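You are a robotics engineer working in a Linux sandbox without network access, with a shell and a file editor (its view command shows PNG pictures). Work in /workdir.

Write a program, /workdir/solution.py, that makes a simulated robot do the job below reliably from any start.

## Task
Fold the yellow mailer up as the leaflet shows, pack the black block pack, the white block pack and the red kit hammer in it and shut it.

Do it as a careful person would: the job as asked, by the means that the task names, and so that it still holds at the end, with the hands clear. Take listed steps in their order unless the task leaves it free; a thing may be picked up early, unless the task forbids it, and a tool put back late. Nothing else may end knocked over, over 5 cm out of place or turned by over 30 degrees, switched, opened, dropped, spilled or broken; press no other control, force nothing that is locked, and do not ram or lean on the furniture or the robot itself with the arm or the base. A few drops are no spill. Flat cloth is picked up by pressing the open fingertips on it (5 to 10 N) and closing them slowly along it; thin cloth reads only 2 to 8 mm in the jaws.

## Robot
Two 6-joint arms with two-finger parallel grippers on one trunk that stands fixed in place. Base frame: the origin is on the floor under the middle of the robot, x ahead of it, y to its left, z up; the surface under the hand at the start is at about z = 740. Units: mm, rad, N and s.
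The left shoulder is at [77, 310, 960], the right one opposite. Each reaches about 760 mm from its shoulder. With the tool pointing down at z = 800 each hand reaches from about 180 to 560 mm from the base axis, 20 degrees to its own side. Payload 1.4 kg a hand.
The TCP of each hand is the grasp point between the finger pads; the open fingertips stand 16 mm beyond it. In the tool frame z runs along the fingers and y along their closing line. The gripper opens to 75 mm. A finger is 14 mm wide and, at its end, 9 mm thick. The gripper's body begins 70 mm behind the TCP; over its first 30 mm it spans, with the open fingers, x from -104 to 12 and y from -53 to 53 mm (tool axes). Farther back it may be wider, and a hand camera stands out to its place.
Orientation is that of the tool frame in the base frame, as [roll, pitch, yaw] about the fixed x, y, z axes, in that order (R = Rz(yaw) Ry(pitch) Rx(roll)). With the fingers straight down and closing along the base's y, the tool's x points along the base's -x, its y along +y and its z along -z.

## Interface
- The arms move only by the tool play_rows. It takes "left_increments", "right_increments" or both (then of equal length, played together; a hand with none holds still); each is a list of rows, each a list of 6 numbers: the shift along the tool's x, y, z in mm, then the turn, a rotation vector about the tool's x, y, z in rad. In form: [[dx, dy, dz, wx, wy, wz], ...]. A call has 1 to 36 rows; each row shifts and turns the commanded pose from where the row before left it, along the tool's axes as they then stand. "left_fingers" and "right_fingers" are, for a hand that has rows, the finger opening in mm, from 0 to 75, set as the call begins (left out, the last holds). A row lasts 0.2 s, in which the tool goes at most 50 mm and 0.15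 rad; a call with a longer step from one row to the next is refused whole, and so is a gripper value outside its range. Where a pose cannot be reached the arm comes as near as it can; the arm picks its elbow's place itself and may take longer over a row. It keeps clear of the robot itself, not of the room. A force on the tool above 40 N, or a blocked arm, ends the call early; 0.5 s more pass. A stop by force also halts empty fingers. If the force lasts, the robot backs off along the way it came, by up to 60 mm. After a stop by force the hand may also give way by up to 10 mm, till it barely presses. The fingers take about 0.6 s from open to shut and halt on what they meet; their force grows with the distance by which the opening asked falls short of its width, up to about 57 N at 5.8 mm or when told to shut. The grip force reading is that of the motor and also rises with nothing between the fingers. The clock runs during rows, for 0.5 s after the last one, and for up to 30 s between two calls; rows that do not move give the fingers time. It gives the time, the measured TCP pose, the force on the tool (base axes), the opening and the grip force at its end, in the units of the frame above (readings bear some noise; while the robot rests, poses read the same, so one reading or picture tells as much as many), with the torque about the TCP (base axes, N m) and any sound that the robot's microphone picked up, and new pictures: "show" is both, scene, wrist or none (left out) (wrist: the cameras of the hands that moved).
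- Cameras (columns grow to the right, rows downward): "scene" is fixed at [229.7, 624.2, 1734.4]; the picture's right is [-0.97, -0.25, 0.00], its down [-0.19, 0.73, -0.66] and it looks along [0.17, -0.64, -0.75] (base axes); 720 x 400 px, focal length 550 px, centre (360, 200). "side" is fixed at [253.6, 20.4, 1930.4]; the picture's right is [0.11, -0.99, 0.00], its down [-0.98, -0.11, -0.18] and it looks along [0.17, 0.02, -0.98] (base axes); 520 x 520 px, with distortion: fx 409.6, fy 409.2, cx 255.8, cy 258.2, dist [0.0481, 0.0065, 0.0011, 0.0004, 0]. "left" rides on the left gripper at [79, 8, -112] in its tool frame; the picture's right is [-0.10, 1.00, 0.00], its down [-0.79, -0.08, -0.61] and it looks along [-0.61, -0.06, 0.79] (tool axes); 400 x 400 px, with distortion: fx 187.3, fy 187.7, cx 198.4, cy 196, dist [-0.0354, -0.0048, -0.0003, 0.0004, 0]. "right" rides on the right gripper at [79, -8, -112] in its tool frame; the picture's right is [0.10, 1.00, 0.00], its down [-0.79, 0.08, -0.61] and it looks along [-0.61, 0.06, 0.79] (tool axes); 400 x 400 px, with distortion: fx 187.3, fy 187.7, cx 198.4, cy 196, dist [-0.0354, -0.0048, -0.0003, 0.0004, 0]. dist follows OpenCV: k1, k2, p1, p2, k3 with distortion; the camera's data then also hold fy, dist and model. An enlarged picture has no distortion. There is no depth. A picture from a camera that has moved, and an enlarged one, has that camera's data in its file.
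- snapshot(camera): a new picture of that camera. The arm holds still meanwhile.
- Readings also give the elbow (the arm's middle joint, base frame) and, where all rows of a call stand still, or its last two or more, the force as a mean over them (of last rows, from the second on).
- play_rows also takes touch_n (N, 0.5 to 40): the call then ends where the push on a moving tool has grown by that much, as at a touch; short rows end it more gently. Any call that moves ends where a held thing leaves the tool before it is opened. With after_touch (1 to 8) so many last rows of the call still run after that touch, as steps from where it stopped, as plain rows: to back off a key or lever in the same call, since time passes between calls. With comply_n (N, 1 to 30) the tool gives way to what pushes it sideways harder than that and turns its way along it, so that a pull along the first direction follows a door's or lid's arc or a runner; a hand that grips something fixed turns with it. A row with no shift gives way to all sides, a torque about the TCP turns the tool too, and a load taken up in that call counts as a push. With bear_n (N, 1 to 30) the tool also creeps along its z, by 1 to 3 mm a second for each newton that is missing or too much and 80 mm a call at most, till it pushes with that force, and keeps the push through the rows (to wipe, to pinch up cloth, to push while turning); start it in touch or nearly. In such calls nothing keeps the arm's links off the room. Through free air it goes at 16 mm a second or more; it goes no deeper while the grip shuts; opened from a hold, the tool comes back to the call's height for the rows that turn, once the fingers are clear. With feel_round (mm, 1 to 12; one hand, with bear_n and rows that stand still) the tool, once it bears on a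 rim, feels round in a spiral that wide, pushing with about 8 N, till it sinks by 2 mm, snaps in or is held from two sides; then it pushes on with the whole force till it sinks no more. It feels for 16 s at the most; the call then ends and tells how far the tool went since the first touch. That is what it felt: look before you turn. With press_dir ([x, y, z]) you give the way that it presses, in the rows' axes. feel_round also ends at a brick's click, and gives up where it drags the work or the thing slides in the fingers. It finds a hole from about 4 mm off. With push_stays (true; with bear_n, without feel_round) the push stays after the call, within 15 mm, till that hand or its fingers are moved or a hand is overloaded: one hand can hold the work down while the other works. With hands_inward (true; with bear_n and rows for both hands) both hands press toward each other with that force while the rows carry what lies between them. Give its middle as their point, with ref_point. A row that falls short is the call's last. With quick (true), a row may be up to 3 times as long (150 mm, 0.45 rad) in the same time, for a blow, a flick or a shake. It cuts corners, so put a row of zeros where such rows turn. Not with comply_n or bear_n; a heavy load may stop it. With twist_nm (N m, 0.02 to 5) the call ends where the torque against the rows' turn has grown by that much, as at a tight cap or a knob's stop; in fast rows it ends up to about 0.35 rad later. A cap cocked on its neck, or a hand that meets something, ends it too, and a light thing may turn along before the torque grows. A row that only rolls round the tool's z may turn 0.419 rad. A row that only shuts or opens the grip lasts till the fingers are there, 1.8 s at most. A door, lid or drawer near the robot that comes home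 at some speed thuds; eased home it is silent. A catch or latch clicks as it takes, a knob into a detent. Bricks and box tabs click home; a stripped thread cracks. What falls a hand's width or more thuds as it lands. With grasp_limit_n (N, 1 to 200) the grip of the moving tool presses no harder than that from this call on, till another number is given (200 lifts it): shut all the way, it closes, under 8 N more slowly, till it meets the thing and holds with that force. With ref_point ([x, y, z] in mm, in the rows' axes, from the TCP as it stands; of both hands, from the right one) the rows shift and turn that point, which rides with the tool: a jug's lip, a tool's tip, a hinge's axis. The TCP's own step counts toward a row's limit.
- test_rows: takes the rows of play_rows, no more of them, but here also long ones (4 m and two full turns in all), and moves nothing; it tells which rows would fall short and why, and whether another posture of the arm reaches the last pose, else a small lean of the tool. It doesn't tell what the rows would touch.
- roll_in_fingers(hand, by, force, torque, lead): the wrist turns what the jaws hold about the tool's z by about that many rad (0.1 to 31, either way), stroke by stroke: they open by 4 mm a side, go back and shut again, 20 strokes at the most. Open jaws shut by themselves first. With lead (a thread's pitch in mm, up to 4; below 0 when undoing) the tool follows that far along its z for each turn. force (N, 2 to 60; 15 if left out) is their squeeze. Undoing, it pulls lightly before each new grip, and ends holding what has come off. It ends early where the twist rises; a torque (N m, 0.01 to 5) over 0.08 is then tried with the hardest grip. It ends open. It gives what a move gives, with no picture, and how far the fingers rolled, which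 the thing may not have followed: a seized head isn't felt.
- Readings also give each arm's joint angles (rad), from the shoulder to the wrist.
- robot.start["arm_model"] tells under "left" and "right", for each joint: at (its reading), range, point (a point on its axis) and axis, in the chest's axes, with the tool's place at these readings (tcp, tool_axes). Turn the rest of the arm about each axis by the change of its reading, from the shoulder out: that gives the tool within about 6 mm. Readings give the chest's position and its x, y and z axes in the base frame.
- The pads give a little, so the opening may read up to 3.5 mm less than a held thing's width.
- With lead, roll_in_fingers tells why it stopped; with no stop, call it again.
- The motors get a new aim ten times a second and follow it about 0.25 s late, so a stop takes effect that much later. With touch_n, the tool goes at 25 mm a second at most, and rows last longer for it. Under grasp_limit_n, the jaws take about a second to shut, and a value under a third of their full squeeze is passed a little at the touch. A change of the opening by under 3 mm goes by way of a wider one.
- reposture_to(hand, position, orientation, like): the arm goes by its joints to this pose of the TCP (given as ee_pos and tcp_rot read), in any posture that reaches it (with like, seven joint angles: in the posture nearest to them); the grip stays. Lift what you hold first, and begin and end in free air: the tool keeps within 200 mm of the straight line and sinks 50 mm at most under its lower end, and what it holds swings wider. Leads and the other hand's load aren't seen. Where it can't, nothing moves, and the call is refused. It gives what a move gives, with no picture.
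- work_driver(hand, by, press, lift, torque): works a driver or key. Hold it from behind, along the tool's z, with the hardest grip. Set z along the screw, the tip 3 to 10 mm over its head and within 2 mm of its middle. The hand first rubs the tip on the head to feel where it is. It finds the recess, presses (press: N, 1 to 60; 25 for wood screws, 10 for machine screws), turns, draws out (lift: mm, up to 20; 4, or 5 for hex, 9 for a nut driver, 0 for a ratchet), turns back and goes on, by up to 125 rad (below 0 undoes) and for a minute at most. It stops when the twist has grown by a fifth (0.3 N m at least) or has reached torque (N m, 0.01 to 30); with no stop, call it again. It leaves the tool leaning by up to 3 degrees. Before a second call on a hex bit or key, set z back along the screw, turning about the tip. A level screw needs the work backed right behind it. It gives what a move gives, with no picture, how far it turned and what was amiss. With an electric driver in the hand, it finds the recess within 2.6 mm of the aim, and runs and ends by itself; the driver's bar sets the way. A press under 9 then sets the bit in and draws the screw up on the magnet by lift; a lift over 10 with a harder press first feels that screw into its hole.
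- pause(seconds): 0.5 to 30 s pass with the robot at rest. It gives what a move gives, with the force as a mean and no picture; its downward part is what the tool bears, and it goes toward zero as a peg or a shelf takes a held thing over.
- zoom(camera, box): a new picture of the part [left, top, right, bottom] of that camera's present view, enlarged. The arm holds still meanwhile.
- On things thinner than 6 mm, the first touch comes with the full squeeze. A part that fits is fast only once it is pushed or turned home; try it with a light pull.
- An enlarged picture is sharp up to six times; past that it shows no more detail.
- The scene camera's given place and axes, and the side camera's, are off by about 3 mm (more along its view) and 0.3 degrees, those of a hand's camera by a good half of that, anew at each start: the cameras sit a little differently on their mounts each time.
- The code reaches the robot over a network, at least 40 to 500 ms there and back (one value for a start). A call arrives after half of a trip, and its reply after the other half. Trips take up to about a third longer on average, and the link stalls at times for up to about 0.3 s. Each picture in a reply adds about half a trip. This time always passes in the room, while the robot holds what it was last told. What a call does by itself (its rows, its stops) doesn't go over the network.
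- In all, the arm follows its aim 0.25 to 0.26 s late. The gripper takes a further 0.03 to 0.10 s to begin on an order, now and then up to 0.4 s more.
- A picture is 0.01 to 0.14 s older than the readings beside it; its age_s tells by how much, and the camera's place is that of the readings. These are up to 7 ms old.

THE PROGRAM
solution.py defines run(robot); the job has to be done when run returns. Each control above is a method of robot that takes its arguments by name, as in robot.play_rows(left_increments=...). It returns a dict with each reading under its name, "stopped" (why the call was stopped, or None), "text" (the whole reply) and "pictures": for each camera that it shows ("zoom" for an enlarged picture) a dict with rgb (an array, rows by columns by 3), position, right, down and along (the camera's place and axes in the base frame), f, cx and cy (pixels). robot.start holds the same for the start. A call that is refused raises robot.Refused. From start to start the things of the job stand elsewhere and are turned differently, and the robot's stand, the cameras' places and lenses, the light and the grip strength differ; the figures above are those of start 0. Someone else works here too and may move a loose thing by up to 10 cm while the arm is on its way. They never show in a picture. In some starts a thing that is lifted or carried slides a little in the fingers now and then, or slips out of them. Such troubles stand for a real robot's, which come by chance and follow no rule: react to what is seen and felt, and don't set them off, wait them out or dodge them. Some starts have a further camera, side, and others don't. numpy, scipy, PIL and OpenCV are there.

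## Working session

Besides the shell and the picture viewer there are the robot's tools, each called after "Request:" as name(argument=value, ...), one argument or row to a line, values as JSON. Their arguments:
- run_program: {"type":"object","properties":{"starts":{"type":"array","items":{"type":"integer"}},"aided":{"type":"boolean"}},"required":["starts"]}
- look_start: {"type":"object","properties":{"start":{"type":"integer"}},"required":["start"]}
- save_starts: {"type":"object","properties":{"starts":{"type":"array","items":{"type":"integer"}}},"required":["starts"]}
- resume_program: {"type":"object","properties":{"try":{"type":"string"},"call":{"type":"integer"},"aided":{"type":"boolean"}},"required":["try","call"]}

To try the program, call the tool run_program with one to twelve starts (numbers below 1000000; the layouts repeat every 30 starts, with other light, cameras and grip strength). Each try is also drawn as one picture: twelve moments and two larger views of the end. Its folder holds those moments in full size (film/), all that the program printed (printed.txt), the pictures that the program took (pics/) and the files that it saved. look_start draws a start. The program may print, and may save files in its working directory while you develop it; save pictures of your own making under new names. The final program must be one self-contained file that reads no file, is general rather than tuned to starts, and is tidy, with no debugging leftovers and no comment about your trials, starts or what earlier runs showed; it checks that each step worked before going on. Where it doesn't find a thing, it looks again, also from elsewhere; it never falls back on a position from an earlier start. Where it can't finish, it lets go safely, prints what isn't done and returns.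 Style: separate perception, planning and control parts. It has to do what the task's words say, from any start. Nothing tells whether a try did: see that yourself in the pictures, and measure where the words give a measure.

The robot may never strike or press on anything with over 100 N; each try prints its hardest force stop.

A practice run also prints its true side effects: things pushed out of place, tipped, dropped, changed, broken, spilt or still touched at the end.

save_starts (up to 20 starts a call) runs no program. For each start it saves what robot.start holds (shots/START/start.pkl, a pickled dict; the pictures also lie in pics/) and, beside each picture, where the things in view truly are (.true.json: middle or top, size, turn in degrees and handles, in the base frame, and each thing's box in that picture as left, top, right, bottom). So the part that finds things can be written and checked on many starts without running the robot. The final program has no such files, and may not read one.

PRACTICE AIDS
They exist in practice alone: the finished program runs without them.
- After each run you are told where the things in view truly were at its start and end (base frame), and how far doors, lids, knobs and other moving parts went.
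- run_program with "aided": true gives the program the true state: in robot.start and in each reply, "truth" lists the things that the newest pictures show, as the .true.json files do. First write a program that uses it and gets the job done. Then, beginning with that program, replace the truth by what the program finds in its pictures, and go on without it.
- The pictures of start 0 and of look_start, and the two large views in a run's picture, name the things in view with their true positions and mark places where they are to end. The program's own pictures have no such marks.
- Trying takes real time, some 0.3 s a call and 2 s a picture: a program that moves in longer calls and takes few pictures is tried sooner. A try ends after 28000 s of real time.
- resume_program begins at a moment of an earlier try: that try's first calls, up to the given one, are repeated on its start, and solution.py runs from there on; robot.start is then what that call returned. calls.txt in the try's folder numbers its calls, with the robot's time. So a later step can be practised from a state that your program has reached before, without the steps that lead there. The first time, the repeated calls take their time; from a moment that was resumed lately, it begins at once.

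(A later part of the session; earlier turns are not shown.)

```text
truly, at the start (base frame, mm): yellow mailer middle [330.0, -202.0, 741.0], turned -95.0 degrees; black block pack middle [358.0, 154.0, 756.0], turned -68.0 degrees; yellow mailer inside top [334.0, -203.0, 743.0], turned -95.0 degrees; white block pack middle [433.0, 193.0, 756.0], turned -64.0 degrees; red kit hammer middle [547.0, 252.0, 756.0], turned 27.0 degrees; yellow mailer back wall middle [432.0, -211.0, 741.0], turned to -0.0 degrees (shut 90.0, open 0.0); yellow mailer left outer wall middle [342.0, -59.0, 741.0], turned to 0.0 degrees (shut 90.0, open 0.0); yellow mailer left back ear middle [441.0, -76.0, 741.0], turned to 0.0 degrees (shut 90.0, open 0.0); yellow mailer front wall middle [229.0, -194.0, 741.0], turned to 0.0 degrees (shut 90.0, open 0.0); yellow mailer left wall top middle [345.0, -20.0, 741.0], turned to 0.0 degrees (shut 90.0, open 0.0); yellow mailer left front ear middle [241.0, -60.0, 741.0], turned to -0.0 degrees (shut 90.0, open 0.0); yellow mailer right outer wall middle [318.0, -346.0, 741.0], turned to 0.0 degrees (shut 90.0, open 0.0); yellow mailer lid middle [532.0, -219.0, 741.0], turned to -0.0 degrees (shut 90.0, open 0.0); yellow mailer right back ear middle [420.0, -345.0, 741.0], turned to 0.0 degrees (shut 90.0, open 0.0); yellow mailer left inner wall middle [348.0, 18.0, 741.0], turned to 0.0 degrees (shut 90.0, open 0.0); yellow mailer left lid wing middle [543.0, -95.0, 741.0], turned to 0.0 degrees (shut 90.0, open 0.0)
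truly, at the end (base frame, mm): yellow mailer middle [406.0, -90.0, 741.0], turned -90.0 degrees; black block pack middle [411.0, -128.0, 751.0], turned 1.0 degrees; yellow mailer inside top [410.0, -90.0, 743.0], turned -90.0 degrees; red kit hammer middle [412.0, -89.0, 768.0], turned -89.0 degrees; black two-by-four brick middle [370.0, 379.0, 746.0], turned -88.0 degrees; black two-by-four brick middle [324.0, 414.0, 746.0], turned 88.0 degrees; black two-by-four brick middle [274.0, 412.0, 746.0], turned -90.0 degrees; black two-by-four brick middle [376.0, 445.0, 746.0], turned 86.0 degrees; black two-by-six brick middle [324.0, 491.0, 746.0], turned -91.0 degrees; black two-by-six brick middle [274.0, 488.0, 746.0], turned 92.0 degrees; yellow two-by-two brick middle [373.0, 503.0, 746.0], turned 95.0 degrees; folded yellow t-shirt middle [370.0, -705.0, 771.0], turned -89.0 degrees; order board middle [469.0, 211.0, 744.0], turned -63.0 degrees; folded yellow t-shirt middle [380.0, -701.0, 750.0], turned -91.0 degrees; yellow mailer right wall top middle [406.0, -196.0, 813.0], turned to 82.1 degrees (shut 90.0, open 0.0); white base plate middle [330.0, 629.0, 742.0], turned -88.0 degrees
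truly, parts that move: yellow mailer back wall turns from 90 (shut) to 0 (open) degrees: -0 at the start, -0.3 to 152.2 on the way, 91.1 at the end; yellow mailer left outer wall turns from 90 (shut) to 0 (open) degrees: 0 at the start, 0 to 90.4 on the way, 89.7 at the end; yellow mailer left back ear turns from 90 (shut) to 0 (open) degrees: 0 at the start, -43.8 to 144.3 on the way, 89.6 at the end; yellow mailer front wall turns from 90 (shut) to 0 (open) degrees: 0 at the start, 0 to 148.7 on the way, 89.2 at the end; yellow mailer left wall top turns from 90 (shut) to 0 (open) degrees: 0 at the start, 0 to 99.7 on the way, 81.5 at the end; yellow mailer left front ear turns from 90 (shut) to 0 (open) degrees: -0 at the start, -29.3 to 151.9 on the way, 89.6 at the end; yellow mailer right outer wall turns from 90 (shut) to 0 (open) degrees: 0 at the start, -0.3 to 90.3 on the way, 89.7 at the end; yellow mailer lid turns from 90 (shut) to 0 (open) degrees: -0 at the start, -25.7 to 91 on the way, 91 at the end
Done at 106 s: finding the mailer.
Done at 272 s: bringing the blank into reach.
Done at 399 s: folding up the front wall.
Done at 477 s: folding up the back wall.
Done at 599 s: folding the right ears in.
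Done at 721 s: folding the left ears in.
Done at 799 s: rolling the left wall into its slots.
Done at 893 s: rolling the right wall into its slots.
Done at 959 s: packing the black block pack.
Done at 1002 s: packing the white block pack.
Done at 1045 s: packing the red kit hammer.
Done at 1200 s: folding the lid's wings and tuck.
Done at 1308 s: shutting the lid.

start 154: the program ran to its end; ended at 1430 s after 568 calls; force stops 0; side effects: none; picture: runs/104_start154/film.png
truly, at the start (base frame, mm): yellow mailer middle [431.0, -262.0, 741.0], turned -69.0 degrees; black block pack middle [639.0, 212.0, 756.0], turned 103.0 degrees; yellow mailer inside top [435.0, -260.0, 743.0], turned -69.0 degrees; white block pack middle [558.0, 186.0, 756.0], turned 106.0 degrees; red kit hammer middle [436.0, 147.0, 756.0], turned -162.0 degrees; black two-by-six brick middle [324.0, 488.0, 746.0], turned 92.0 degrees; black two-by-six brick middle [374.0, 491.0, 746.0], turned -91.0 degrees; yellow mailer left outer wall middle [379.0, -127.0, 741.0], turned to 0.0 degrees (shut 90.0, open 0.0); yellow two-by-two brick middle [423.0, 503.0, 746.0], turned 95.0 degrees; yellow mailer left front ear middle [288.0, -172.0, 741.0], turned to -0.0 degrees (shut 90.0, open 0.0); black two-by-four brick middle [374.0, 414.0, 746.0], turned 88.0 degrees; black two-by-four brick middle [324.0, 412.0, 746.0], turned -90.0 degrees; black two-by-four brick middle [426.0, 445.0, 746.0], turned 86.0 degrees; yellow mailer left wall top middle [365.0, -91.0, 741.0], turned to 0.0 degrees (shut 90.0, open 0.0); yellow mailer left inner wall middle [351.0, -55.0, 741.0], turned to 0.0 degrees (shut 90.0, open 0.0); black two-by-four brick middle [420.0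, 379.0, 746.0], turned -88.0 degrees
truly, at the end (base frame, mm): yellow mailer middle [404.0, -96.0, 741.0], turned -90.0 degrees; yellow mailer inside top [408.0, -96.0, 743.0], turned -90.0 degrees; white block pack middle [408.0, -59.0, 751.0], turned 180.0 degrees; red kit hammer middle [406.0, -97.0, 768.0], turned 90.0 degrees; black two-by-four brick middle [324.0, 412.0, 746.0], turned -90.0 degrees; black two-by-four brick middle [374.0, 414.0, 746.0], turned 88.0 degrees; black two-by-four brick middle [420.0, 379.0, 746.0], turned -88.0 degrees; folded yellow t-shirt middle [420.0, -705.0, 771.0], turned -89.0 degrees; folded yellow t-shirt middle [430.0, -701.0, 750.0], turned -91.0 degrees; yellow mailer right wall top middle [404.0, -201.0, 813.0], turned to 85.7 degrees (shut 90.0, open 0.0); order board middle [521.0, 174.0, 744.0], turned 108.0 degrees; yellow mailer right front ear middle [367.0, -201.0, 776.0], turned to 89.6 degrees (shut 90.0, open 0.0); yellow mailer right outer wall middle [404.0, -204.0, 777.0], turned to 89.6 degrees (shut 90.0, open 0.0); yellow mailer right inner wall middle [404.0, -197.0, 778.0], turned to 93.7 degrees (shut 90.0, open 0.0); yellow mailer right lid wing middle [404.0, -191.0, 783.0], turned to 92.8 degrees (shut 90.0, open 0.0); yellow mailer right back ear middle [440.0, -201.0, 775.0], turned to 89.6 degrees (shut 90.0, open 0.0)
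truly, parts that move: yellow mailer left outer wall turns from 90 (shut) to 0 (open) degrees: 0 at the start, 0 to 90.4 on the way, 89.7 at the end; yellow mailer left front ear turns from 90 (shut) to 0 (open) degrees: -0 at the start, -27.1 to 158.2 on the way, 89.6 at the end; yellow mailer left wall top turns from 90 (shut) to 0 (open) degrees: 0 at the start, 0 to 99.4 on the way, 80.8 at the end; yellow mailer left inner wall turns from 90 (shut) to 0 (open) degrees: 0 at the start, -0.1 to 110.4 on the way, 98.6 at the end; yellow mailer front wall turns from 90 (shut) to 0 (open) degrees: 0 at the start, 0 to 147.6 on the way, 89.2 at the end; yellow mailer right front ear turns from 90 (shut) to 0 (open) degrees: -0 at the start, -27.1 to 140.9 on the way, 89.6 at the end; yellow mailer right outer wall turns from 90 (shut) to 0 (open) degrees: 0 at the start, -0.5 to 90.3 on the way, 89.6 at the end; yellow mailer right wall top turns from 90 (shut) to 0 (open) degrees: 0 at the start, -0.2 to 98.7 on the way, 85.7 at the end
Done at 121 s: finding the mailer.
Done at 201 s: bringing the blank into reach.
Done at 332 s: folding up the front wall.
Done at 413 s: folding up the back wall.
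Done at 534 s: folding the right ears in.
Done at 653 s: folding the left ears in.
Done at 730 s: rolling the left wall into its slots.
Trouble: the right fingers do not hold what they should
Done at 970 s: rolling the right wall into its slots.
Done at 1043 s: packing the black block pack.
Trouble: the left fingers do not hold what they should
Done at 1124 s: packing the white block pack.
Done at 1162 s: packing the red kit hammer.
Done at 1324 s: folding the lid's wings and tuck.
Done at 1426 s: shutting the lid.

start 156: the program ran to its end; ended at 1397 s after 526 calls; force stops 0; side effects: none; picture: runs/104_start156/film.png
truly, at the start (base frame, mm): yellow mailer middle [372.0, -120.0, 741.0], turned -99.0 degrees; black block pack middle [572.0, 366.0, 756.0], turned 179.0 degrees; yellow mailer inside top [376.0, -121.0, 743.0], turned -99.0 degrees; white block pack middle [577.0, 281.0, 756.0], turned -178.0 degrees; red kit hammer middle [586.0, 154.0, 756.0], turned -86.0 degrees; black two-by-six brick middle [274.0, 538.0, 746.0], turned 92.0 degrees; black two-by-six brick middle [324.0, 541.0, 746.0], turned -91.0 degrees; yellow two-by-two brick middle [373.0, 553.0, 746.0], turned 95.0 degrees; black two-by-four brick middle [324.0, 464.0, 746.0], turned 88.0 degrees; black two-by-four brick middle [273.0, 462.0, 746.0], turned -90.0 degrees; black two-by-four brick middle [375.0, 495.0, 746.0], turned 86.0 degrees; white base plate middle [329.0, 680.0, 742.0], turned -88.0 degrees; black two-by-four brick middle [370.0, 429.0, 746.0], turned -88.0 degrees; yellow mailer front wall middle [271.0, -104.0, 741.0], turned to 0.0 degrees (shut 90.0, open 0.0); yellow mailer left front ear middle [294.0, 29.0, 741.0],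 turned to -0.0 degrees (shut 90.0, open 0.0); yellow mailer left outer wall middle [395.0, 22.0, 741.0], turned to 0.0 degrees (shut 90.0, open 0.0)
truly, at the end (base frame, mm): yellow mailer middle [406.0, -95.0, 741.0], turned -91.0 degrees; black block pack middle [412.0, -130.0, 751.0], turned 179.0 degrees; yellow mailer inside top [410.0, -95.0, 743.0], turned -91.0 degrees; white block pack middle [414.0, -55.0, 751.0], turned 180.0 degrees; red kit hammer middle [413.0, -95.0, 768.0], turned -90.0 degrees; black two-by-four brick middle [370.0, 429.0, 746.0], turned -88.0 degrees; black two-by-four brick middle [324.0, 464.0, 746.0], turned 88.0 degrees; folded yellow t-shirt middle [370.0, -655.0, 771.0], turned -89.0 degrees; black two-by-four brick middle [273.0, 462.0, 746.0], turned -90.0 degrees; folded yellow t-shirt middle [380.0, -650.0, 750.0], turned -91.0 degrees; black two-by-four brick middle [375.0, 495.0, 746.0], turned 86.0 degrees; black two-by-six brick middle [324.0, 541.0, 746.0], turned -91.0 degrees; black two-by-six brick middle [274.0, 538.0, 746.0], turned 92.0 degrees; yellow two-by-two brick middle [373.0, 553.0, 746.0], turned 95.0 degrees; yellow mailer right wall top middle [405.0, -200.0, 813.0], turned to 82.9 degrees (shut 90.0, open 0.0); order board middle [580.0, 241.0, 744.0], turned -176.0 degrees
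truly, parts that move: yellow mailer front wall turns from 90 (shut) to 0 (open) degrees: 0 at the start, 0 to 148.6 on the way, 89.2 at the end; yellow mailer left front ear turns from 90 (shut) to 0 (open) degrees: -0 at the start, -29 to 157.5 on the way, 89.6 at the end; yellow mailer left outer wall turns from 90 (shut) to 0 (open) degrees: 0 at the start, 0 to 90.4 on the way, 89.7 at the end; yellow mailer right outer wall turns from 90 (shut) to 0 (open) degrees: 0 at the start, -0.7 to 90.3 on the way, 89.7 at the end; yellow mailer right wall top turns from 90 (shut) to 0 (open) degrees: 0 at the start, -0.1 to 99.4 on the way, 82.9 at the end; yellow mailer right back ear turns from 90 (shut) to 0 (open) degrees: 0 at the start, -44.4 to 143.3 on the way, 89.6 at the end; yellow mailer right inner wall turns from 90 (shut) to 0 (open) degrees: 0 at the start, 0 to 111.8 on the way, 96.5 at the end; yellow mailer left inner wall turns from 90 (shut) to 0 (open) degrees: 0 at the start, 0 to 110.8 on the way, 98.8 at the end
Done at 124 s: finding the mailer.
Done at 264 s: bringing the blank into reach.
Done at 394 s: folding up the front wall.
Done at 484 s: folding up the back wall.
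Done at 600 s: folding the right ears in.
Done at 723 s: folding the left ears in.
Done at 804 s: rolling the left wall into its slots.
Done at 902 s: rolling the right wall into its slots.
Done at 979 s: packing the black block pack.
Done at 1030 s: packing the white block pack.
Trouble: the left fingers do not hold what they should
Done at 1106 s: packing the red kit hammer.
Done at 1276 s: folding the lid's wings and tuck.
Done at 1393 s: shutting the lid.

start 157: the program ran to its end; ended at 1257 s after 496 calls; force stops 0; side effects: none; picture: runs/104_start157/film.png
truly, at the start (base frame, mm): yellow mailer middle [404.0, -243.0, 741.0], turned -72.0 degrees; black block pack middle [417.0, 65.0, 756.0], turned -78.0 degrees; yellow mailer inside top [408.0, -242.0, 743.0], turned -72.0 degrees; white block pack middle [498.0, 90.0, 756.0], turned -74.0 degrees; red kit hammer middle [620.0, 128.0, 756.0], turned 17.0 degrees; black two-by-six brick middle [324.0, 438.0, 746.0], turned 92.0 degrees; black two-by-four brick middle [324.0, 362.0, 746.0], turned -90.0 degrees; yellow mailer front wall middle [308.0, -275.0, 741.0], turned to 0.0 degrees (shut 90.0, open 0.0); black two-by-six brick middle [374.0, 441.0, 746.0], turned -91.0 degrees; yellow mailer left front ear middle [266.0, -146.0, 741.0], turned to -0.0 degrees (shut 90.0, open 0.0); black two-by-four brick middle [374.0, 364.0, 746.0], turned 88.0 degrees; yellow mailer left outer wall middle [359.0, -106.0, 741.0], turned to 0.0 degrees (shut 90.0, open 0.0); yellow two-by-two brick middle [423.0, 453.0, 746.0], turned 95.0 degrees; black two-by-four brick middle [426.0, 395.0, 746.0], turned 86.0 degrees; yellow mailer left wall top middle [347.0, -69.0, 741.0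], turned to 0.0 degrees (shut 90.0, open 0.0); black two-by-four brick middle [420.0, 329.0, 746.0], turned -88.0 degrees
truly, at the end (base frame, mm): yellow mailer middle [400.0, -100.0, 741.0], turned -91.0 degrees; black block pack middle [407.0, -135.0, 751.0], turned -1.0 degrees; yellow mailer inside top [404.0, -100.0, 743.0], turned -91.0 degrees; white block pack middle [408.0, -58.0, 751.0], turned -1.0 degrees; red kit hammer middle [405.0, -100.0, 768.0], turned -91.0 degrees; black two-by-four brick middle [324.0, 362.0, 746.0], turned -90.0 degrees; black two-by-four brick middle [374.0, 364.0, 746.0], turned 88.0 degrees; black two-by-six brick middle [324.0, 438.0, 746.0], turned 92.0 degrees; black two-by-four brick middle [420.0, 329.0, 746.0], turned -88.0 degrees; black two-by-six brick middle [374.0, 441.0, 746.0], turned -91.0 degrees; black two-by-four brick middle [426.0, 395.0, 746.0], turned 86.0 degrees; yellow two-by-two brick middle [423.0, 453.0, 746.0], turned 95.0 degrees; white base plate middle [380.0, 579.0, 742.0], turned -88.0 degrees; folded yellow t-shirt middle [420.0, -755.0, 771.0], turned -89.0 degrees; yellow mailer right wall top middle [398.0, -205.0, 813.0], turned to 80.8 degrees (shut 90.0, open 0.0); folded yellow t-shirt middle [430.0, -751.0, 750.0], turned -91.0 degrees
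truly, parts that move: yellow mailer front wall turns from 90 (shut) to 0 (open) degrees: 0 at the start, 0 to 148.9 on the way, 89.2 at the end; yellow mailer left front ear turns from 90 (shut) to 0 (open) degrees: -0 at the start, -30.5 to 157.7 on the way, 89.6 at the end; yellow mailer left outer wall turns from 90 (shut) to 0 (open) degrees: 0 at the start, 0 to 90.4 on the way, 89.7 at the end; yellow mailer left wall top turns from 90 (shut) to 0 (open) degrees: 0 at the start, 0 to 99.4 on the way, 82.9 at the end; yellow mailer right front ear turns from 90 (shut) to 0 (open) degrees: -0 at the start, -30.5 to 147.6 on the way, 89.6 at the end; yellow mailer right wall top turns from 90 (shut) to 0 (open) degrees: 0 at the start, -0.1 to 99.3 on the way, 80.8 at the end; yellow mailer right inner wall turns from 90 (shut) to 0 (open) degrees: 0 at the start, 0 to 109.2 on the way, 98.6 at the end; yellow mailer right outer wall turns from 90 (shut) to 0 (open) degrees: 0 at the start, -0.8 to 90.3 on the way, 89.7 at the end
Done at 106 s: finding the mailer.
Done at 187 s: bringing the blank into reach.
Done at 310 s: folding up the front wall.
Done at 394 s: folding up the back wall.
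Done at 512 s: folding the right ears in.
Done at 630 s: folding the left ears in.
Done at 709 s: rolling the left wall into its slots.
Done at 839 s: rolling the right wall into its slots.
Done at 908 s: packing the black block pack.
Done at 947 s: packing the white block pack.
Done at 991 s: packing the red kit hammer.
Done at 1148 s: folding the lid's wings and tuck.
Done at 1252 s: shutting the lid.

start 159: the program ran to its end; ended at 1280 s after 507 calls; force stops 0; side effects: none; picture: runs/104_start159/film.png
truly, at the start (base frame, mm): yellow mailer middle [363.0, -97.0, 741.0], turned -62.0 degrees; black block pack middle [292.0, 278.0, 756.0], turned -103.0 degrees; yellow mailer inside top [366.0, -95.0, 743.0], turned -62.0 degrees; white block pack middle [376.0, 266.0, 756.0], turned -100.0 degrees; red kit hammer middle [502.0, 247.0, 756.0], turned -8.0 degrees; yellow mailer front wall middle [273.0, -144.0, 741.0], turned to 0.0 degrees (shut 90.0, open 0.0); yellow mailer left outer wall middle [295.0, 31.0, 741.0], turned to 0.0 degrees (shut 90.0, open 0.0); yellow mailer left front ear middle [210.0, -25.0, 741.0], turned to -0.0 degrees (shut 90.0, open 0.0); yellow mailer back wall middle [453.0, -49.0, 741.0], turned to -0.0 degrees (shut 90.0, open 0.0); yellow mailer left wall top middle [277.0, 65.0, 741.0], turned to 0.0 degrees (shut 90.0, open 0.0); order board middle [415.0, 260.0, 744.0], turned -98.0 degrees; yellow mailer left back ear middle [388.0, 70.0, 741.0], turned to 0.0 degrees (shut 90.0, open 0.0); yellow mailer right outer wall middle [430.0, -224.0, 741.0], turned to 0.0 degrees (shut 90.0, open 0.0); yellow mailer right front ear middle [337.0, -263.0, 741.0], turned to -0.0 degrees (shut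 90.0, open 0.0); yellow mailer left inner wall middle [259.0, 99.0, 741.0], turned to 0.0 degrees (shut 90.0, open 0.0); black two-by-four brick middle [370.0, 429.0, 746.0], turned -88.0 degrees
truly, at the end (base frame, mm): yellow mailer middle [392.0, -94.0, 741.0], turned -91.0 degrees; black block pack middle [391.0, -128.0, 751.0], turned 179.0 degrees; yellow mailer inside top [396.0, -94.0, 743.0], turned -91.0 degrees; white block pack middle [392.0, -54.0, 751.0], turned 178.0 degrees; red kit hammer middle [397.0, -89.0, 768.0], turned -91.0 degrees; black two-by-four brick middle [370.0, 429.0, 746.0], turned -88.0 degrees; black two-by-four brick middle [324.0, 464.0, 746.0], turned 88.0 degrees; folded yellow t-shirt middle [370.0, -655.0, 771.0], turned -89.0 degrees; black two-by-four brick middle [273.0, 462.0, 746.0], turned -90.0 degrees; order board middle [415.0, 260.0, 744.0], turned -98.0 degrees; folded yellow t-shirt middle [380.0, -650.0, 750.0], turned -91.0 degrees; black two-by-four brick middle [375.0, 495.0, 746.0], turned 86.0 degrees; yellow mailer right wall top middle [390.0, -199.0, 813.0], turned to 81.1 degrees (shut 90.0, open 0.0); yellow mailer right front ear middle [353.0, -198.0, 776.0], turned to 89.6 degrees (shut 90.0, open 0.0); yellow mailer right outer wall middle [390.0, -203.0, 777.0], turned to 89.7 degrees (shut 90.0, open 0.0); yellow mailer right inner wall middle [390.0, -195.0, 779.0], turned to 98.3 degrees (shut 90.0, open 0.0)
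truly, parts that move: yellow mailer front wall turns from 90 (shut) to 0 (open) degrees: 0 at the start, 0 to 148.6 on the way, 89.2 at the end; yellow mailer left outer wall turns from 90 (shut) to 0 (open) degrees: 0 at the start, 0 to 90.3 on the way, 89.7 at the end; yellow mailer left front ear turns from 90 (shut) to 0 (open) degrees: -0 at the start, -28.8 to 151.8 on the way, 89.6 at the end; yellow mailer back wall turns from 90 (shut) to 0 (open) degrees: -0 at the start, -0.4 to 151.6 on the way, 91.1 at the end; yellow mailer left wall top turns from 90 (shut) to 0 (open) degrees: 0 at the start, -0.1 to 99.7 on the way, 80.9 at the end; yellow mailer left back ear turns from 90 (shut) to 0 (open) degrees: 0 at the start, -44.4 to 144.4 on the way, 89.6 at the end; yellow mailer right outer wall turns from 90 (shut) to 0 (open) degrees: 0 at the start, -3.4 to 90.3 on the way, 89.7 at the end; yellow mailer right front ear turns from 90 (shut) to 0 (open) degrees: -0 at the start, -28.8 to 139 on the way, 89.6 at the end
Done at 108 s: finding the mailer.
Done at 188 s: bringing the blank into reach.
Done at 313 s: folding up the front wall.
Done at 397 s: folding up the back wall.
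Done at 509 s: folding the right ears in.
Done at 630 s: folding the left ears in.
Done at 748 s: rolling the left wall into its slots.
Done at 838 s: rolling the right wall into its slots.
Done at 927 s: packing the black block pack.
Done at 972 s: packing the white block pack.
Done at 1014 s: packing the red kit hammer.
Done at 1174 s: folding the lid's wings and tuck.
Done at 1276 s: shutting the lid.

start 160: the program ran to its end; ended at 2247 s after 957 calls; force stops 0; side effects: none; picture: runs/104_start160/film.png
truly, at the start (base frame, mm): yellow mailer middle [441.0, -199.0, 741.0], turned -96.0 degrees; black block pack middle [379.0, 136.0, 756.0], turned -94.0 degrees; yellow mailer inside top [445.0, -199.0, 743.0], turned -96.0 degrees; white block pack middle [463.0, 138.0, 756.0], turned -90.0 degrees; red kit hammer middle [591.0, 141.0, 756.0], turned 1.0 degrees; yellow mailer front wall middle [340.0, -189.0, 741.0], turned to 0.0 degrees (shut 90.0, open 0.0); yellow mailer left front ear middle [354.0, -55.0, 741.0], turned to -0.0 degrees (shut 90.0, open 0.0); yellow mailer left outer wall middle [455.0, -56.0, 741.0], turned to 0.0 degrees (shut 90.0, open 0.0); yellow mailer right front ear middle [327.0, -323.0, 741.0], turned to -0.0 degrees (shut 90.0, open 0.0); yellow mailer left wall top middle [459.0, -17.0, 741.0], turned to 0.0 degrees (shut 90.0, open 0.0); yellow mailer back wall middle [542.0, -209.0, 741.0], turned to -0.0 degrees (shut 90.0, open 0.0); yellow mailer right outer wall middle [427.0, -342.0, 741.0], turned to 0.0 degrees (shut 90.0, open 0.0); yellow mailer left inner wall middle [462.0, 21.0, 741.0], turned to 0.0 degrees (shut 90.0, open 0.0); yellow mailer left back ear middle [554.0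, -74.0, 741.0], turned to 0.0 degrees (shut 90.0, open 0.0); yellow mailer right wall top middle [423.0, -381.0, 741.0], turned to 0.0 degrees (shut 90.0, open 0.0); order board middle [503.0, 139.0, 744.0], turned -89.0 degrees
truly, at the end (base frame, mm): yellow mailer middle [592.0, -198.0, 741.0], turned -151.0 degrees; black block pack middle [538.0, -250.0, 751.0], turned -61.0 degrees; yellow mailer inside top [594.0, -201.0, 743.0], turned -151.0 degrees; white block pack middle [665.0, -180.0, 751.0], turned -61.0 degrees; red kit hammer middle [606.0, -212.0, 768.0], turned -152.0 degrees; black two-by-four brick middle [324.0, 412.0, 746.0], turned -90.0 degrees; black two-by-four brick middle [374.0, 414.0, 746.0], turned 88.0 degrees; black two-by-four brick middle [420.0, 379.0, 746.0], turned -88.0 degrees; black two-by-four brick middle [426.0, 445.0, 746.0], turned 86.0 degrees; black two-by-six brick middle [324.0, 488.0, 746.0], turned 92.0 degrees; black two-by-six brick middle [374.0, 491.0, 746.0], turned -91.0 degrees; yellow two-by-two brick middle [423.0, 503.0, 746.0], turned 95.0 degrees; folded yellow t-shirt middle [420.0, -705.0, 771.0], turned -89.0 degrees; folded yellow t-shirt middle [430.0, -701.0, 750.0], turned -91.0 degrees; yellow mailer right wall top middle [500.0, -248.0, 813.0], turned to 81.2 degrees (shut 90.0, open 0.0); yellow mailer right lid wing middle [506.0, -240.0, 827.0], turned to 92.2 degrees (shut 90.0, open 0.0)
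truly, parts that move: yellow mailer front wall turns from 90 (shut) to 0 (open) degrees: 0 at the start, 0 to 147.9 on the way, 90.4 at the end; yellow mailer left front ear turns from 90 (shut) to 0 (open) degrees: -0 at the start, -27.8 to 158.5 on the way, 89.6 at the end; yellow mailer left outer wall turns from 90 (shut) to 0 (open) degrees: 0 at the start, 0 to 90.4 on the way, 89.7 at the end; yellow mailer right front ear turns from 90 (shut) to 0 (open) degrees: -0 at the start, -27.8 to 142.6 on the way, 89.6 at the end; yellow mailer left wall top turns from 90 (shut) to 0 (open) degrees: 0 at the start, 0 to 99.2 on the way, 83.7 at the end; yellow mailer back wall turns from 90 (shut) to 0 (open) degrees: -0 at the start, -0.5 to 151.9 on the way, 91.1 at the end; yellow mailer right outer wall turns from 90 (shut) to 0 (open) degrees: 0 at the start, -1.4 to 90.3 on the way, 89.7 at the end; yellow mailer left inner wall turns from 90 (shut) to 0 (open) degrees: 0 at the start, 0 to 111 on the way, 95.7 at the end
Done at 118 s: finding the mailer.
Done at 270 s: bringing the blank into reach.
Done at 398 s: folding up the front wall.
Done at 476 s: folding up the back wall.
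Done at 606 s: folding the right ears in.
Done at 730 s: folding the left ears in.
Done at 887 s: rolling the left wall into its slots.
Done at 981 s: rolling the right wall into its slots.
Done at 1050 s: packing the black block pack.
Done at 1095 s: packing the white block pack.
Done at 1137 s: packing the red kit hammer.
Done at 1299 s: folding the lid's wings and tuck.
Trouble: the left hand is held back
Trouble: the left hand is held back
Trouble: the left hand is held back
Trouble: the left hand is held back
Trouble: the left hand is held back
Trouble: the left hand is held back
Stopped: all tries fell short. Not done: shutting the lid.

start 161: the program ran to its end; ended at 1451 s after 526 calls; force stops 0; side effects: none; picture: runs/104_start161/film.png
truly, at the start (base frame, mm): yellow mailer middle [396.0, -294.0, 741.0], turned -98.0 degrees; black block pack middle [385.0, 68.0, 756.0], turned -93.0 degrees; yellow mailer inside top [400.0, -294.0, 743.0], turned -98.0 degrees; white block pack middle [470.0, 71.0, 756.0], turned -89.0 degrees; red kit hammer middle [598.0, 76.0, 756.0], turned 2.0 degrees; black two-by-six brick middle [324.0, 388.0, 746.0], turned 92.0 degrees; black two-by-six brick middle [374.0, 391.0, 746.0], turned -91.0 degrees; black two-by-four brick middle [324.0, 312.0, 746.0], turned -90.0 degrees; yellow two-by-two brick middle [423.0, 403.0, 746.0], turned 95.0 degrees; black two-by-four brick middle [374.0, 314.0, 746.0], turned 88.0 degrees; white base plate middle [380.0, 529.0, 742.0], turned -88.0 degrees; black two-by-four brick middle [426.0, 345.0, 746.0], turned 86.0 degrees; yellow mailer front wall middle [295.0, -280.0, 741.0], turned to 0.0 degrees (shut 90.0, open 0.0); black two-by-four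 brick middle [420.0, 279.0, 746.0], turned -88.0 degrees; yellow mailer right front ear middle [278.0, -414.0, 741.0], turned to -0.0 degrees (shut 90.0, open 0.0); yellow mailer left front ear middle [314.0, -147.0, 741.0], turned to -0.0 degrees (shut 90.0, open 0.0)
truly, at the end (base frame, mm): yellow mailer middle [391.0, -98.0, 741.0], turned -91.0 degrees; black block pack middle [400.0, -135.0, 751.0], turned -1.0 degrees; yellow mailer inside top [395.0, -98.0, 743.0], turned -91.0 degrees; white block pack middle [395.0, -59.0, 751.0], turned -2.0 degrees; red kit hammer middle [395.0, -90.0, 768.0], turned -91.0 degrees; black two-by-six brick middle [324.0, 388.0, 746.0], turned 92.0 degrees; black two-by-four brick middle [324.0, 312.0, 746.0], turned -90.0 degrees; black two-by-six brick middle [374.0, 391.0, 746.0], turned -91.0 degrees; black two-by-four brick middle [374.0, 314.0, 746.0], turned 88.0 degrees; black two-by-four brick middle [426.0, 345.0, 746.0], turned 86.0 degrees; yellow two-by-two brick middle [423.0, 403.0, 746.0], turned 95.0 degrees; black two-by-four brick middle [420.0, 279.0, 746.0], turned -88.0 degrees; white base plate middle [380.0, 529.0, 742.0], turned -88.0 degrees; yellow mailer right wall top middle [389.0, -203.0, 813.0], turned to 80.1 degrees (shut 90.0, open 0.0); yellow mailer right front ear middle [352.0, -202.0, 776.0], turned to 89.6 degrees (shut 90.0, open 0.0); yellow mailer right outer wall middle [389.0, -206.0, 777.0], turned to 89.7 degrees (shut 90.0, open 0.0)
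truly, parts that move: yellow mailer front wall turns from 90 (shut) to 0 (open) degrees: 0 at the start, 0 to 149.2 on the way, 89.2 at the end; yellow mailer right front ear turns from 90 (shut) to 0 (open) degrees: -0 at the start, -31.7 to 141.3 on the way, 89.6 at the end; yellow mailer left front ear turns from 90 (shut) to 0 (open) degrees: -0 at the start, -31.7 to 152 on the way, 89.6 at the end; yellow mailer left outer wall turns from 90 (shut) to 0 (open) degrees: 0 at the start, 0 to 90.3 on the way, 89.7 at the end; yellow mailer right wall top turns from 90 (shut) to 0 (open) degrees: 0 at the start, -0.1 to 99.4 on the way, 80.1 at the end; yellow mailer right outer wall turns from 90 (shut) to 0 (open) degrees: 0 at the start, -1.5 to 90.3 on the way, 89.7 at the end; yellow mailer right inner wall turns from 90 (shut) to 0 (open) degrees: 0 at the start, 0 to 111.4 on the way, 99.2 at the end; yellow mailer right back ear turns from 90 (shut) to 0 (open) degrees: 0 at the start, -43 to 143 on the way, 89.6 at the end
Done at 120 s: finding the mailer.
Done at 320 s: bringing the blank into reach.
Done at 450 s: folding up the front wall.
Done at 535 s: folding up the back wall.
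Done at 644 s: folding the right ears in.
Done at 773 s: folding the left ears in.
Done at 856 s: rolling the left wall into its slots.
Done at 989 s: rolling the right wall into its slots.
Done at 1066 s: packing the black block pack.
Done at 1110 s: packing the white block pack.
Done at 1159 s: packing the red kit hammer.
Done at 1331 s: folding the lid's wings and tuck.
Done at 1446 s: shutting the lid.
```

```bash
cd /workdir/runs; python3 - <<'E'
import cv2,glob,numpy as np
ims=[]
for k in [52,59,150,151,152,153,154,156,157,159,160,161]:
    f=sorted(glob.glob(f'104_start{k}/film/*.png'))[-1]; im=cv2.imread(f)
    ims.append(cv2.putText(cv2.resize(im,(600,333)),str(k),(5,25),0,.9,(0,0,255),2))
cv2.imwrite('/workdir/pics/m2.png',np.vstack([np.hstack(ims[i:i+3]) for i in range(0,12,3)]))
E
ls 104_start160/film; awk '$2>1290 && $2<1560' 104_start160/calls.txt | awk '{printf "%s:%s:%s ",$1,$2,substr($4,1,4)}'; ls 104_start160/pics/*.png | awk -F/ '{print $3}' | awk -F_ '$1>470' | tr '\n' ' '
```

```text
00_0s.png
01_57s.png
02_111s.png
03_186s.png
04_327s.png
05_513s.png
06_822s.png
07_1019s.png
08_1256s.png
09_1548s.png
10_1909s.png
11_2247s.png
490:1291.6:play 491:1295.9:play 492:1296.0:snap 493:1298.6:play 494:1298.7:snap 495:1301.5:play 496:1303.8:play 497:1305.3:play 498:1306.5:play 499:1308.0:play 500:1311.6:play 501:1314.0:play 502:1314.1:snap 503:1316.3:play 504:1316.4:snap 505:1324.2:play 506:1325.9:play 507:1327.8:play 508:1329.7:play 509:1331.7:play 510:1333.3:play 511:1334.1:play 512:1335.8:play 513:1339.5:play 514:1341.4:play 515:1343.3:play 516:1344.6:play 517:1345.9:play 518:1347.2:play 519:1348.1:play 520:1349.4:play 521:1350.7:play 522:1351.5:play 523:1354.7:play 524:1356.1:play 525:1359.4:play 526:1363.1:play 527:1367.9:play 528:1368.1:snap 529:1370.2:play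 530:1371.1:repo 531:1371.3:snap 532:1389.0:play 533:1390.7:play 534:1392.2:play 535:1393.1:play 536:1394.0:play 537:1395.7:play 538:1399.6:play 539:1401.5:play 540:1403.3:play 541:1404.8:play 542:1406.1:play 543:1407.0:play 544:1408.3:play 545:1409.6:play 546:1410.4:play 547:1413.4:play 548:1414.8:play 549:1418.1:play 550:1421.8:play 551:1424.4:play 552:1424.5:snap 553:1427.9:play 554:1428.1:snap 555:1434.2:play 556:1435.9:play 557:1437.4:play 558:1438.3:play 559:1439.1:play 560:1440.8:play 561:1444.7:play 562:1446.6:play 563:1448.5:play 564:1450.0:play 565:1451.2:play 566:1452.5:play 567:1453.8:play 568:1454.8:play 569:1456.5:play 570:1458.6:play 571:1462.8:play 572:1464.3:play 573:1466.4:play 574:1470.3:play 575:1474.3:play 576:1474.5:snap 577:1477.2:play 578:1477.4:snap 579:1479.8:play 580:1480.0:snap 581:1487.2:play 582:1488.9:play 583:1490.4:play 584:1491.3:play 585:1492.1:play 586:1493.8:play 587:1497.7:play 588:1499.4:play 589:1501.3:play 590:1502.8:play 591:1504.1:play 592:1505.4:play 593:1506.2:play 594:1507.1:play 595:1508.4:play 596:1509.3:play 597:1510.2:play 598:1513.3:play 599:1514.8:play 600:1518.1:play 601:1521.9:play 602:1527.2:play 603:1527.3:snap 604:1531.5:play 605:1531.7:snap 606:1537.4:play 607:1539.1:play 608:1540.6:play 609:1541.4:play 610:1542.3:play 611:1544.0:play 612:1548.1:play 613:1550.0:play 614:1551.9:play 615:1553.4:play 616:1554.7:play 617:1555.9:play 618:1557.2:play 619:1559.1:play 1021_left.png 1023_left.png 480_left.png 483_left.png 485_left.png 496_right.png 498_right.png 506_right.png 509_right.png 523_left.png 525_left.png 538_left.png 540_left.png 548_left.png 550_left.png 558_left.png 560_left.png 585_left.png 588_left.png 610_left.png 612_left.png 635_left.png 637_left.png 639_left.png 662_left.png 664_left.png 686_left.png 688_left.png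 690_left.png 714_left.png 716_left.png 737_left.png 739_left.png 741_left.png 765_left.png 767_left.png 788_left.png 790_left.png 792_left.png 814_left.png 816_left.png 818_left.png 841_left.png 843_left.png 868_left.png 870_left.png 872_left.png 895_left.png 897_left.png 920_left.png 922_left.png 944_left.png 946_left.png 970_left.png 972_left.png 995_left.png 997_left.png 
```

View /workdir/pics/m2.png

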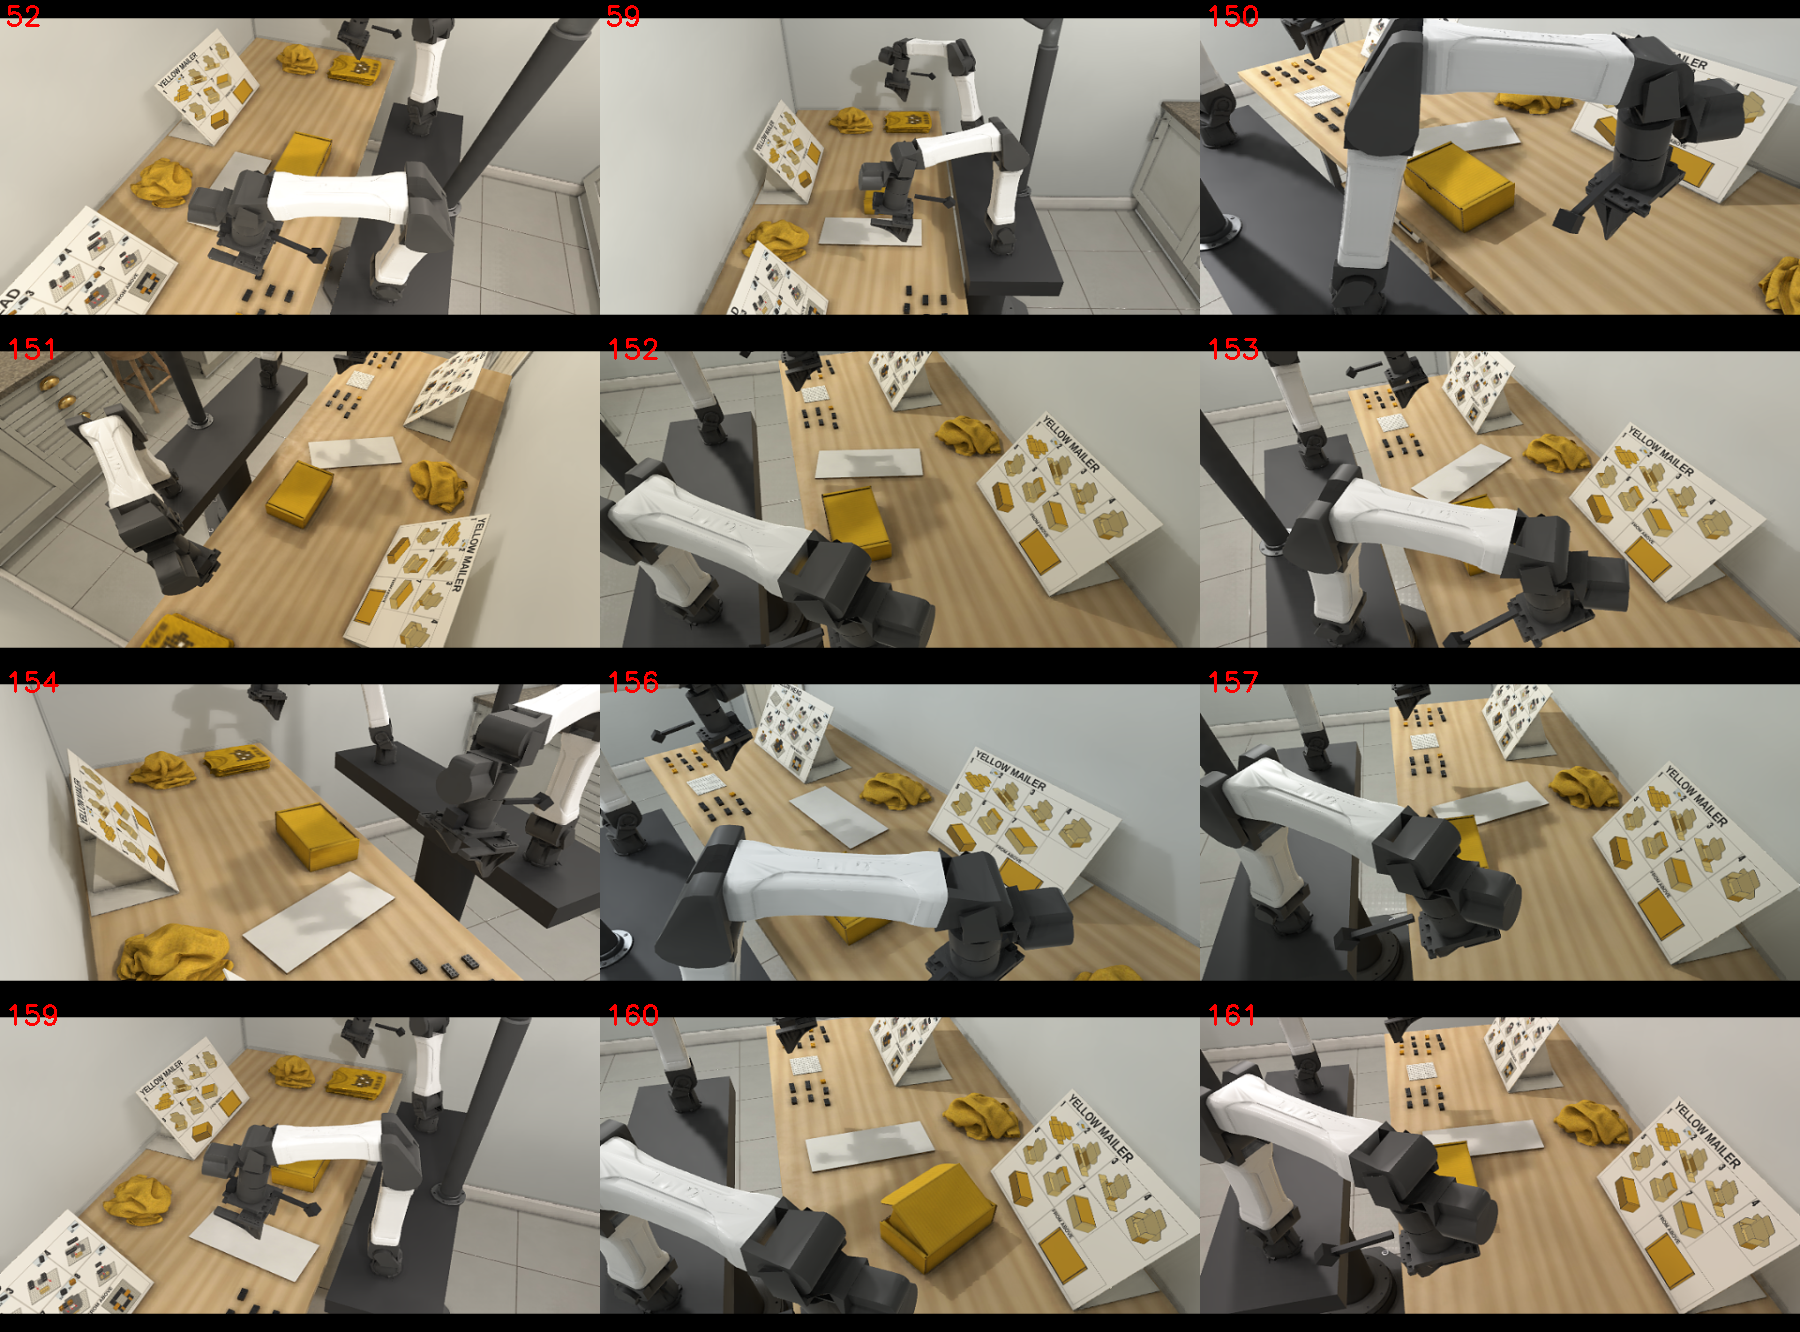

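View /workdir/runs/104_start160/film.png

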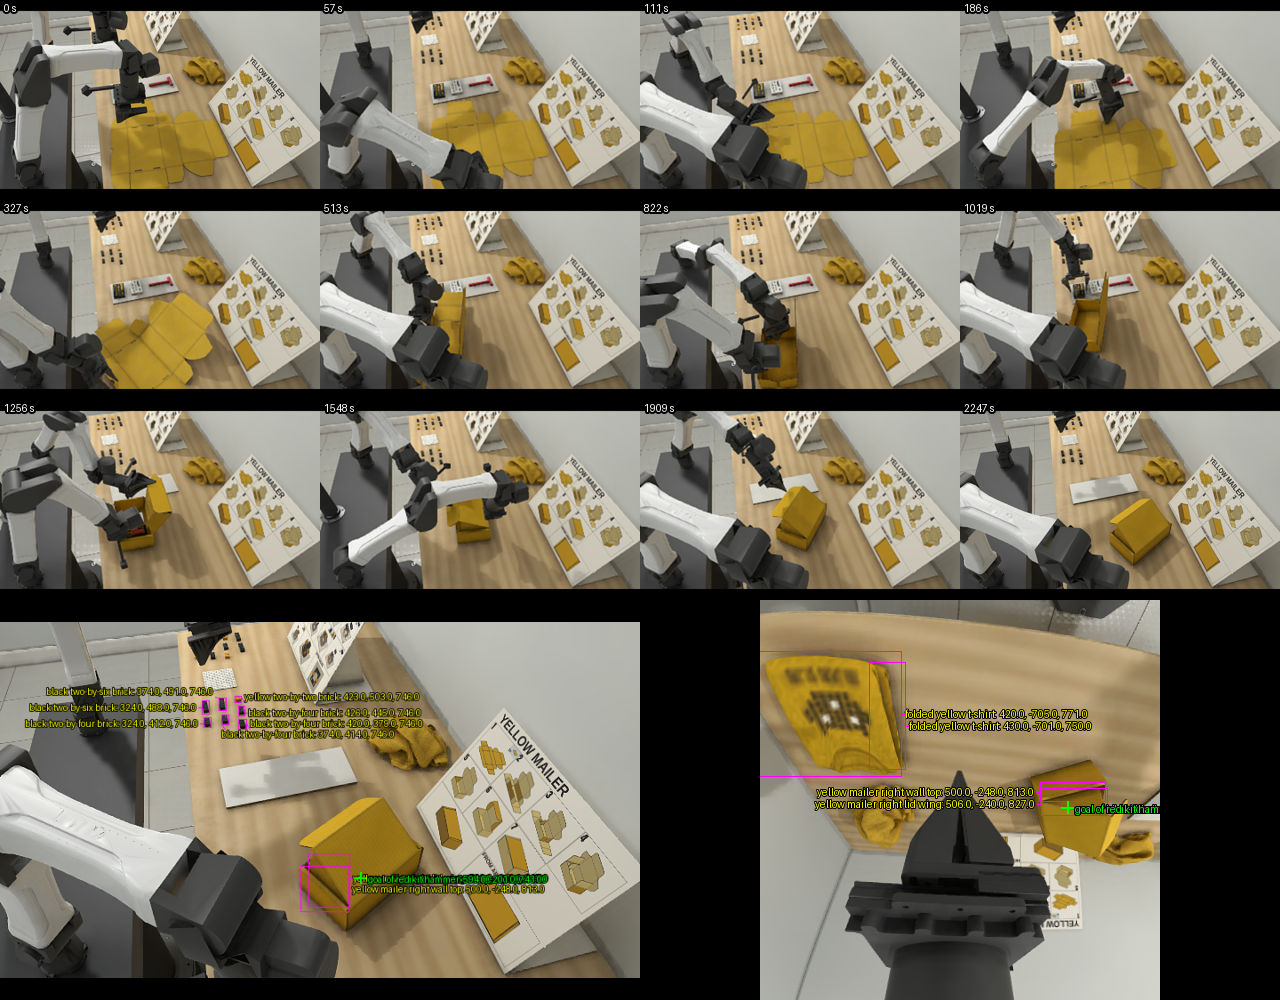

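```bash
cd /workdir/runs/104_start160; python3 - <<'E'
import cv2,glob,numpy as np
fs=sorted([f for f in glob.glob('pics/*.png') if int(f[5:].split('_')[0])>=506],key=lambda f:int(f[5:].split('_')[0]))[:20]
ims=[cv2.putText(cv2.imread(f)[:290],f[5:-4],(5,20),0,.7,(0,0,255),2) for f in fs]
cv2.imwrite('/workdir/pics/m2.png',np.vstack([np.hstack(ims[i:i+4]) for i in range(0,20,4)]))
E
cd ..; python3 - <<'E'
import cv2,glob,numpy as np
ims=[]
for k in [52,59,150,151,152,153,154,156,157,159,161]:
    f=sorted(glob.glob(f'104_start{k}/pics/*_left.png'),key=lambda f:int(f.split('/')[-1].split('_')[0]))[-1]
    ims.append(cv2.putText(cv2.imread(f)[:290],str(k),(5,25),0,.9,(0,0,255),2))
ims.append(0*ims[0])
cv2.imwrite('/workdir/pics/m.png',np.vstack([np.hstack(ims[i:i+4]) for i in range(0,12,4)]))
E
```

```text
(no output)
```

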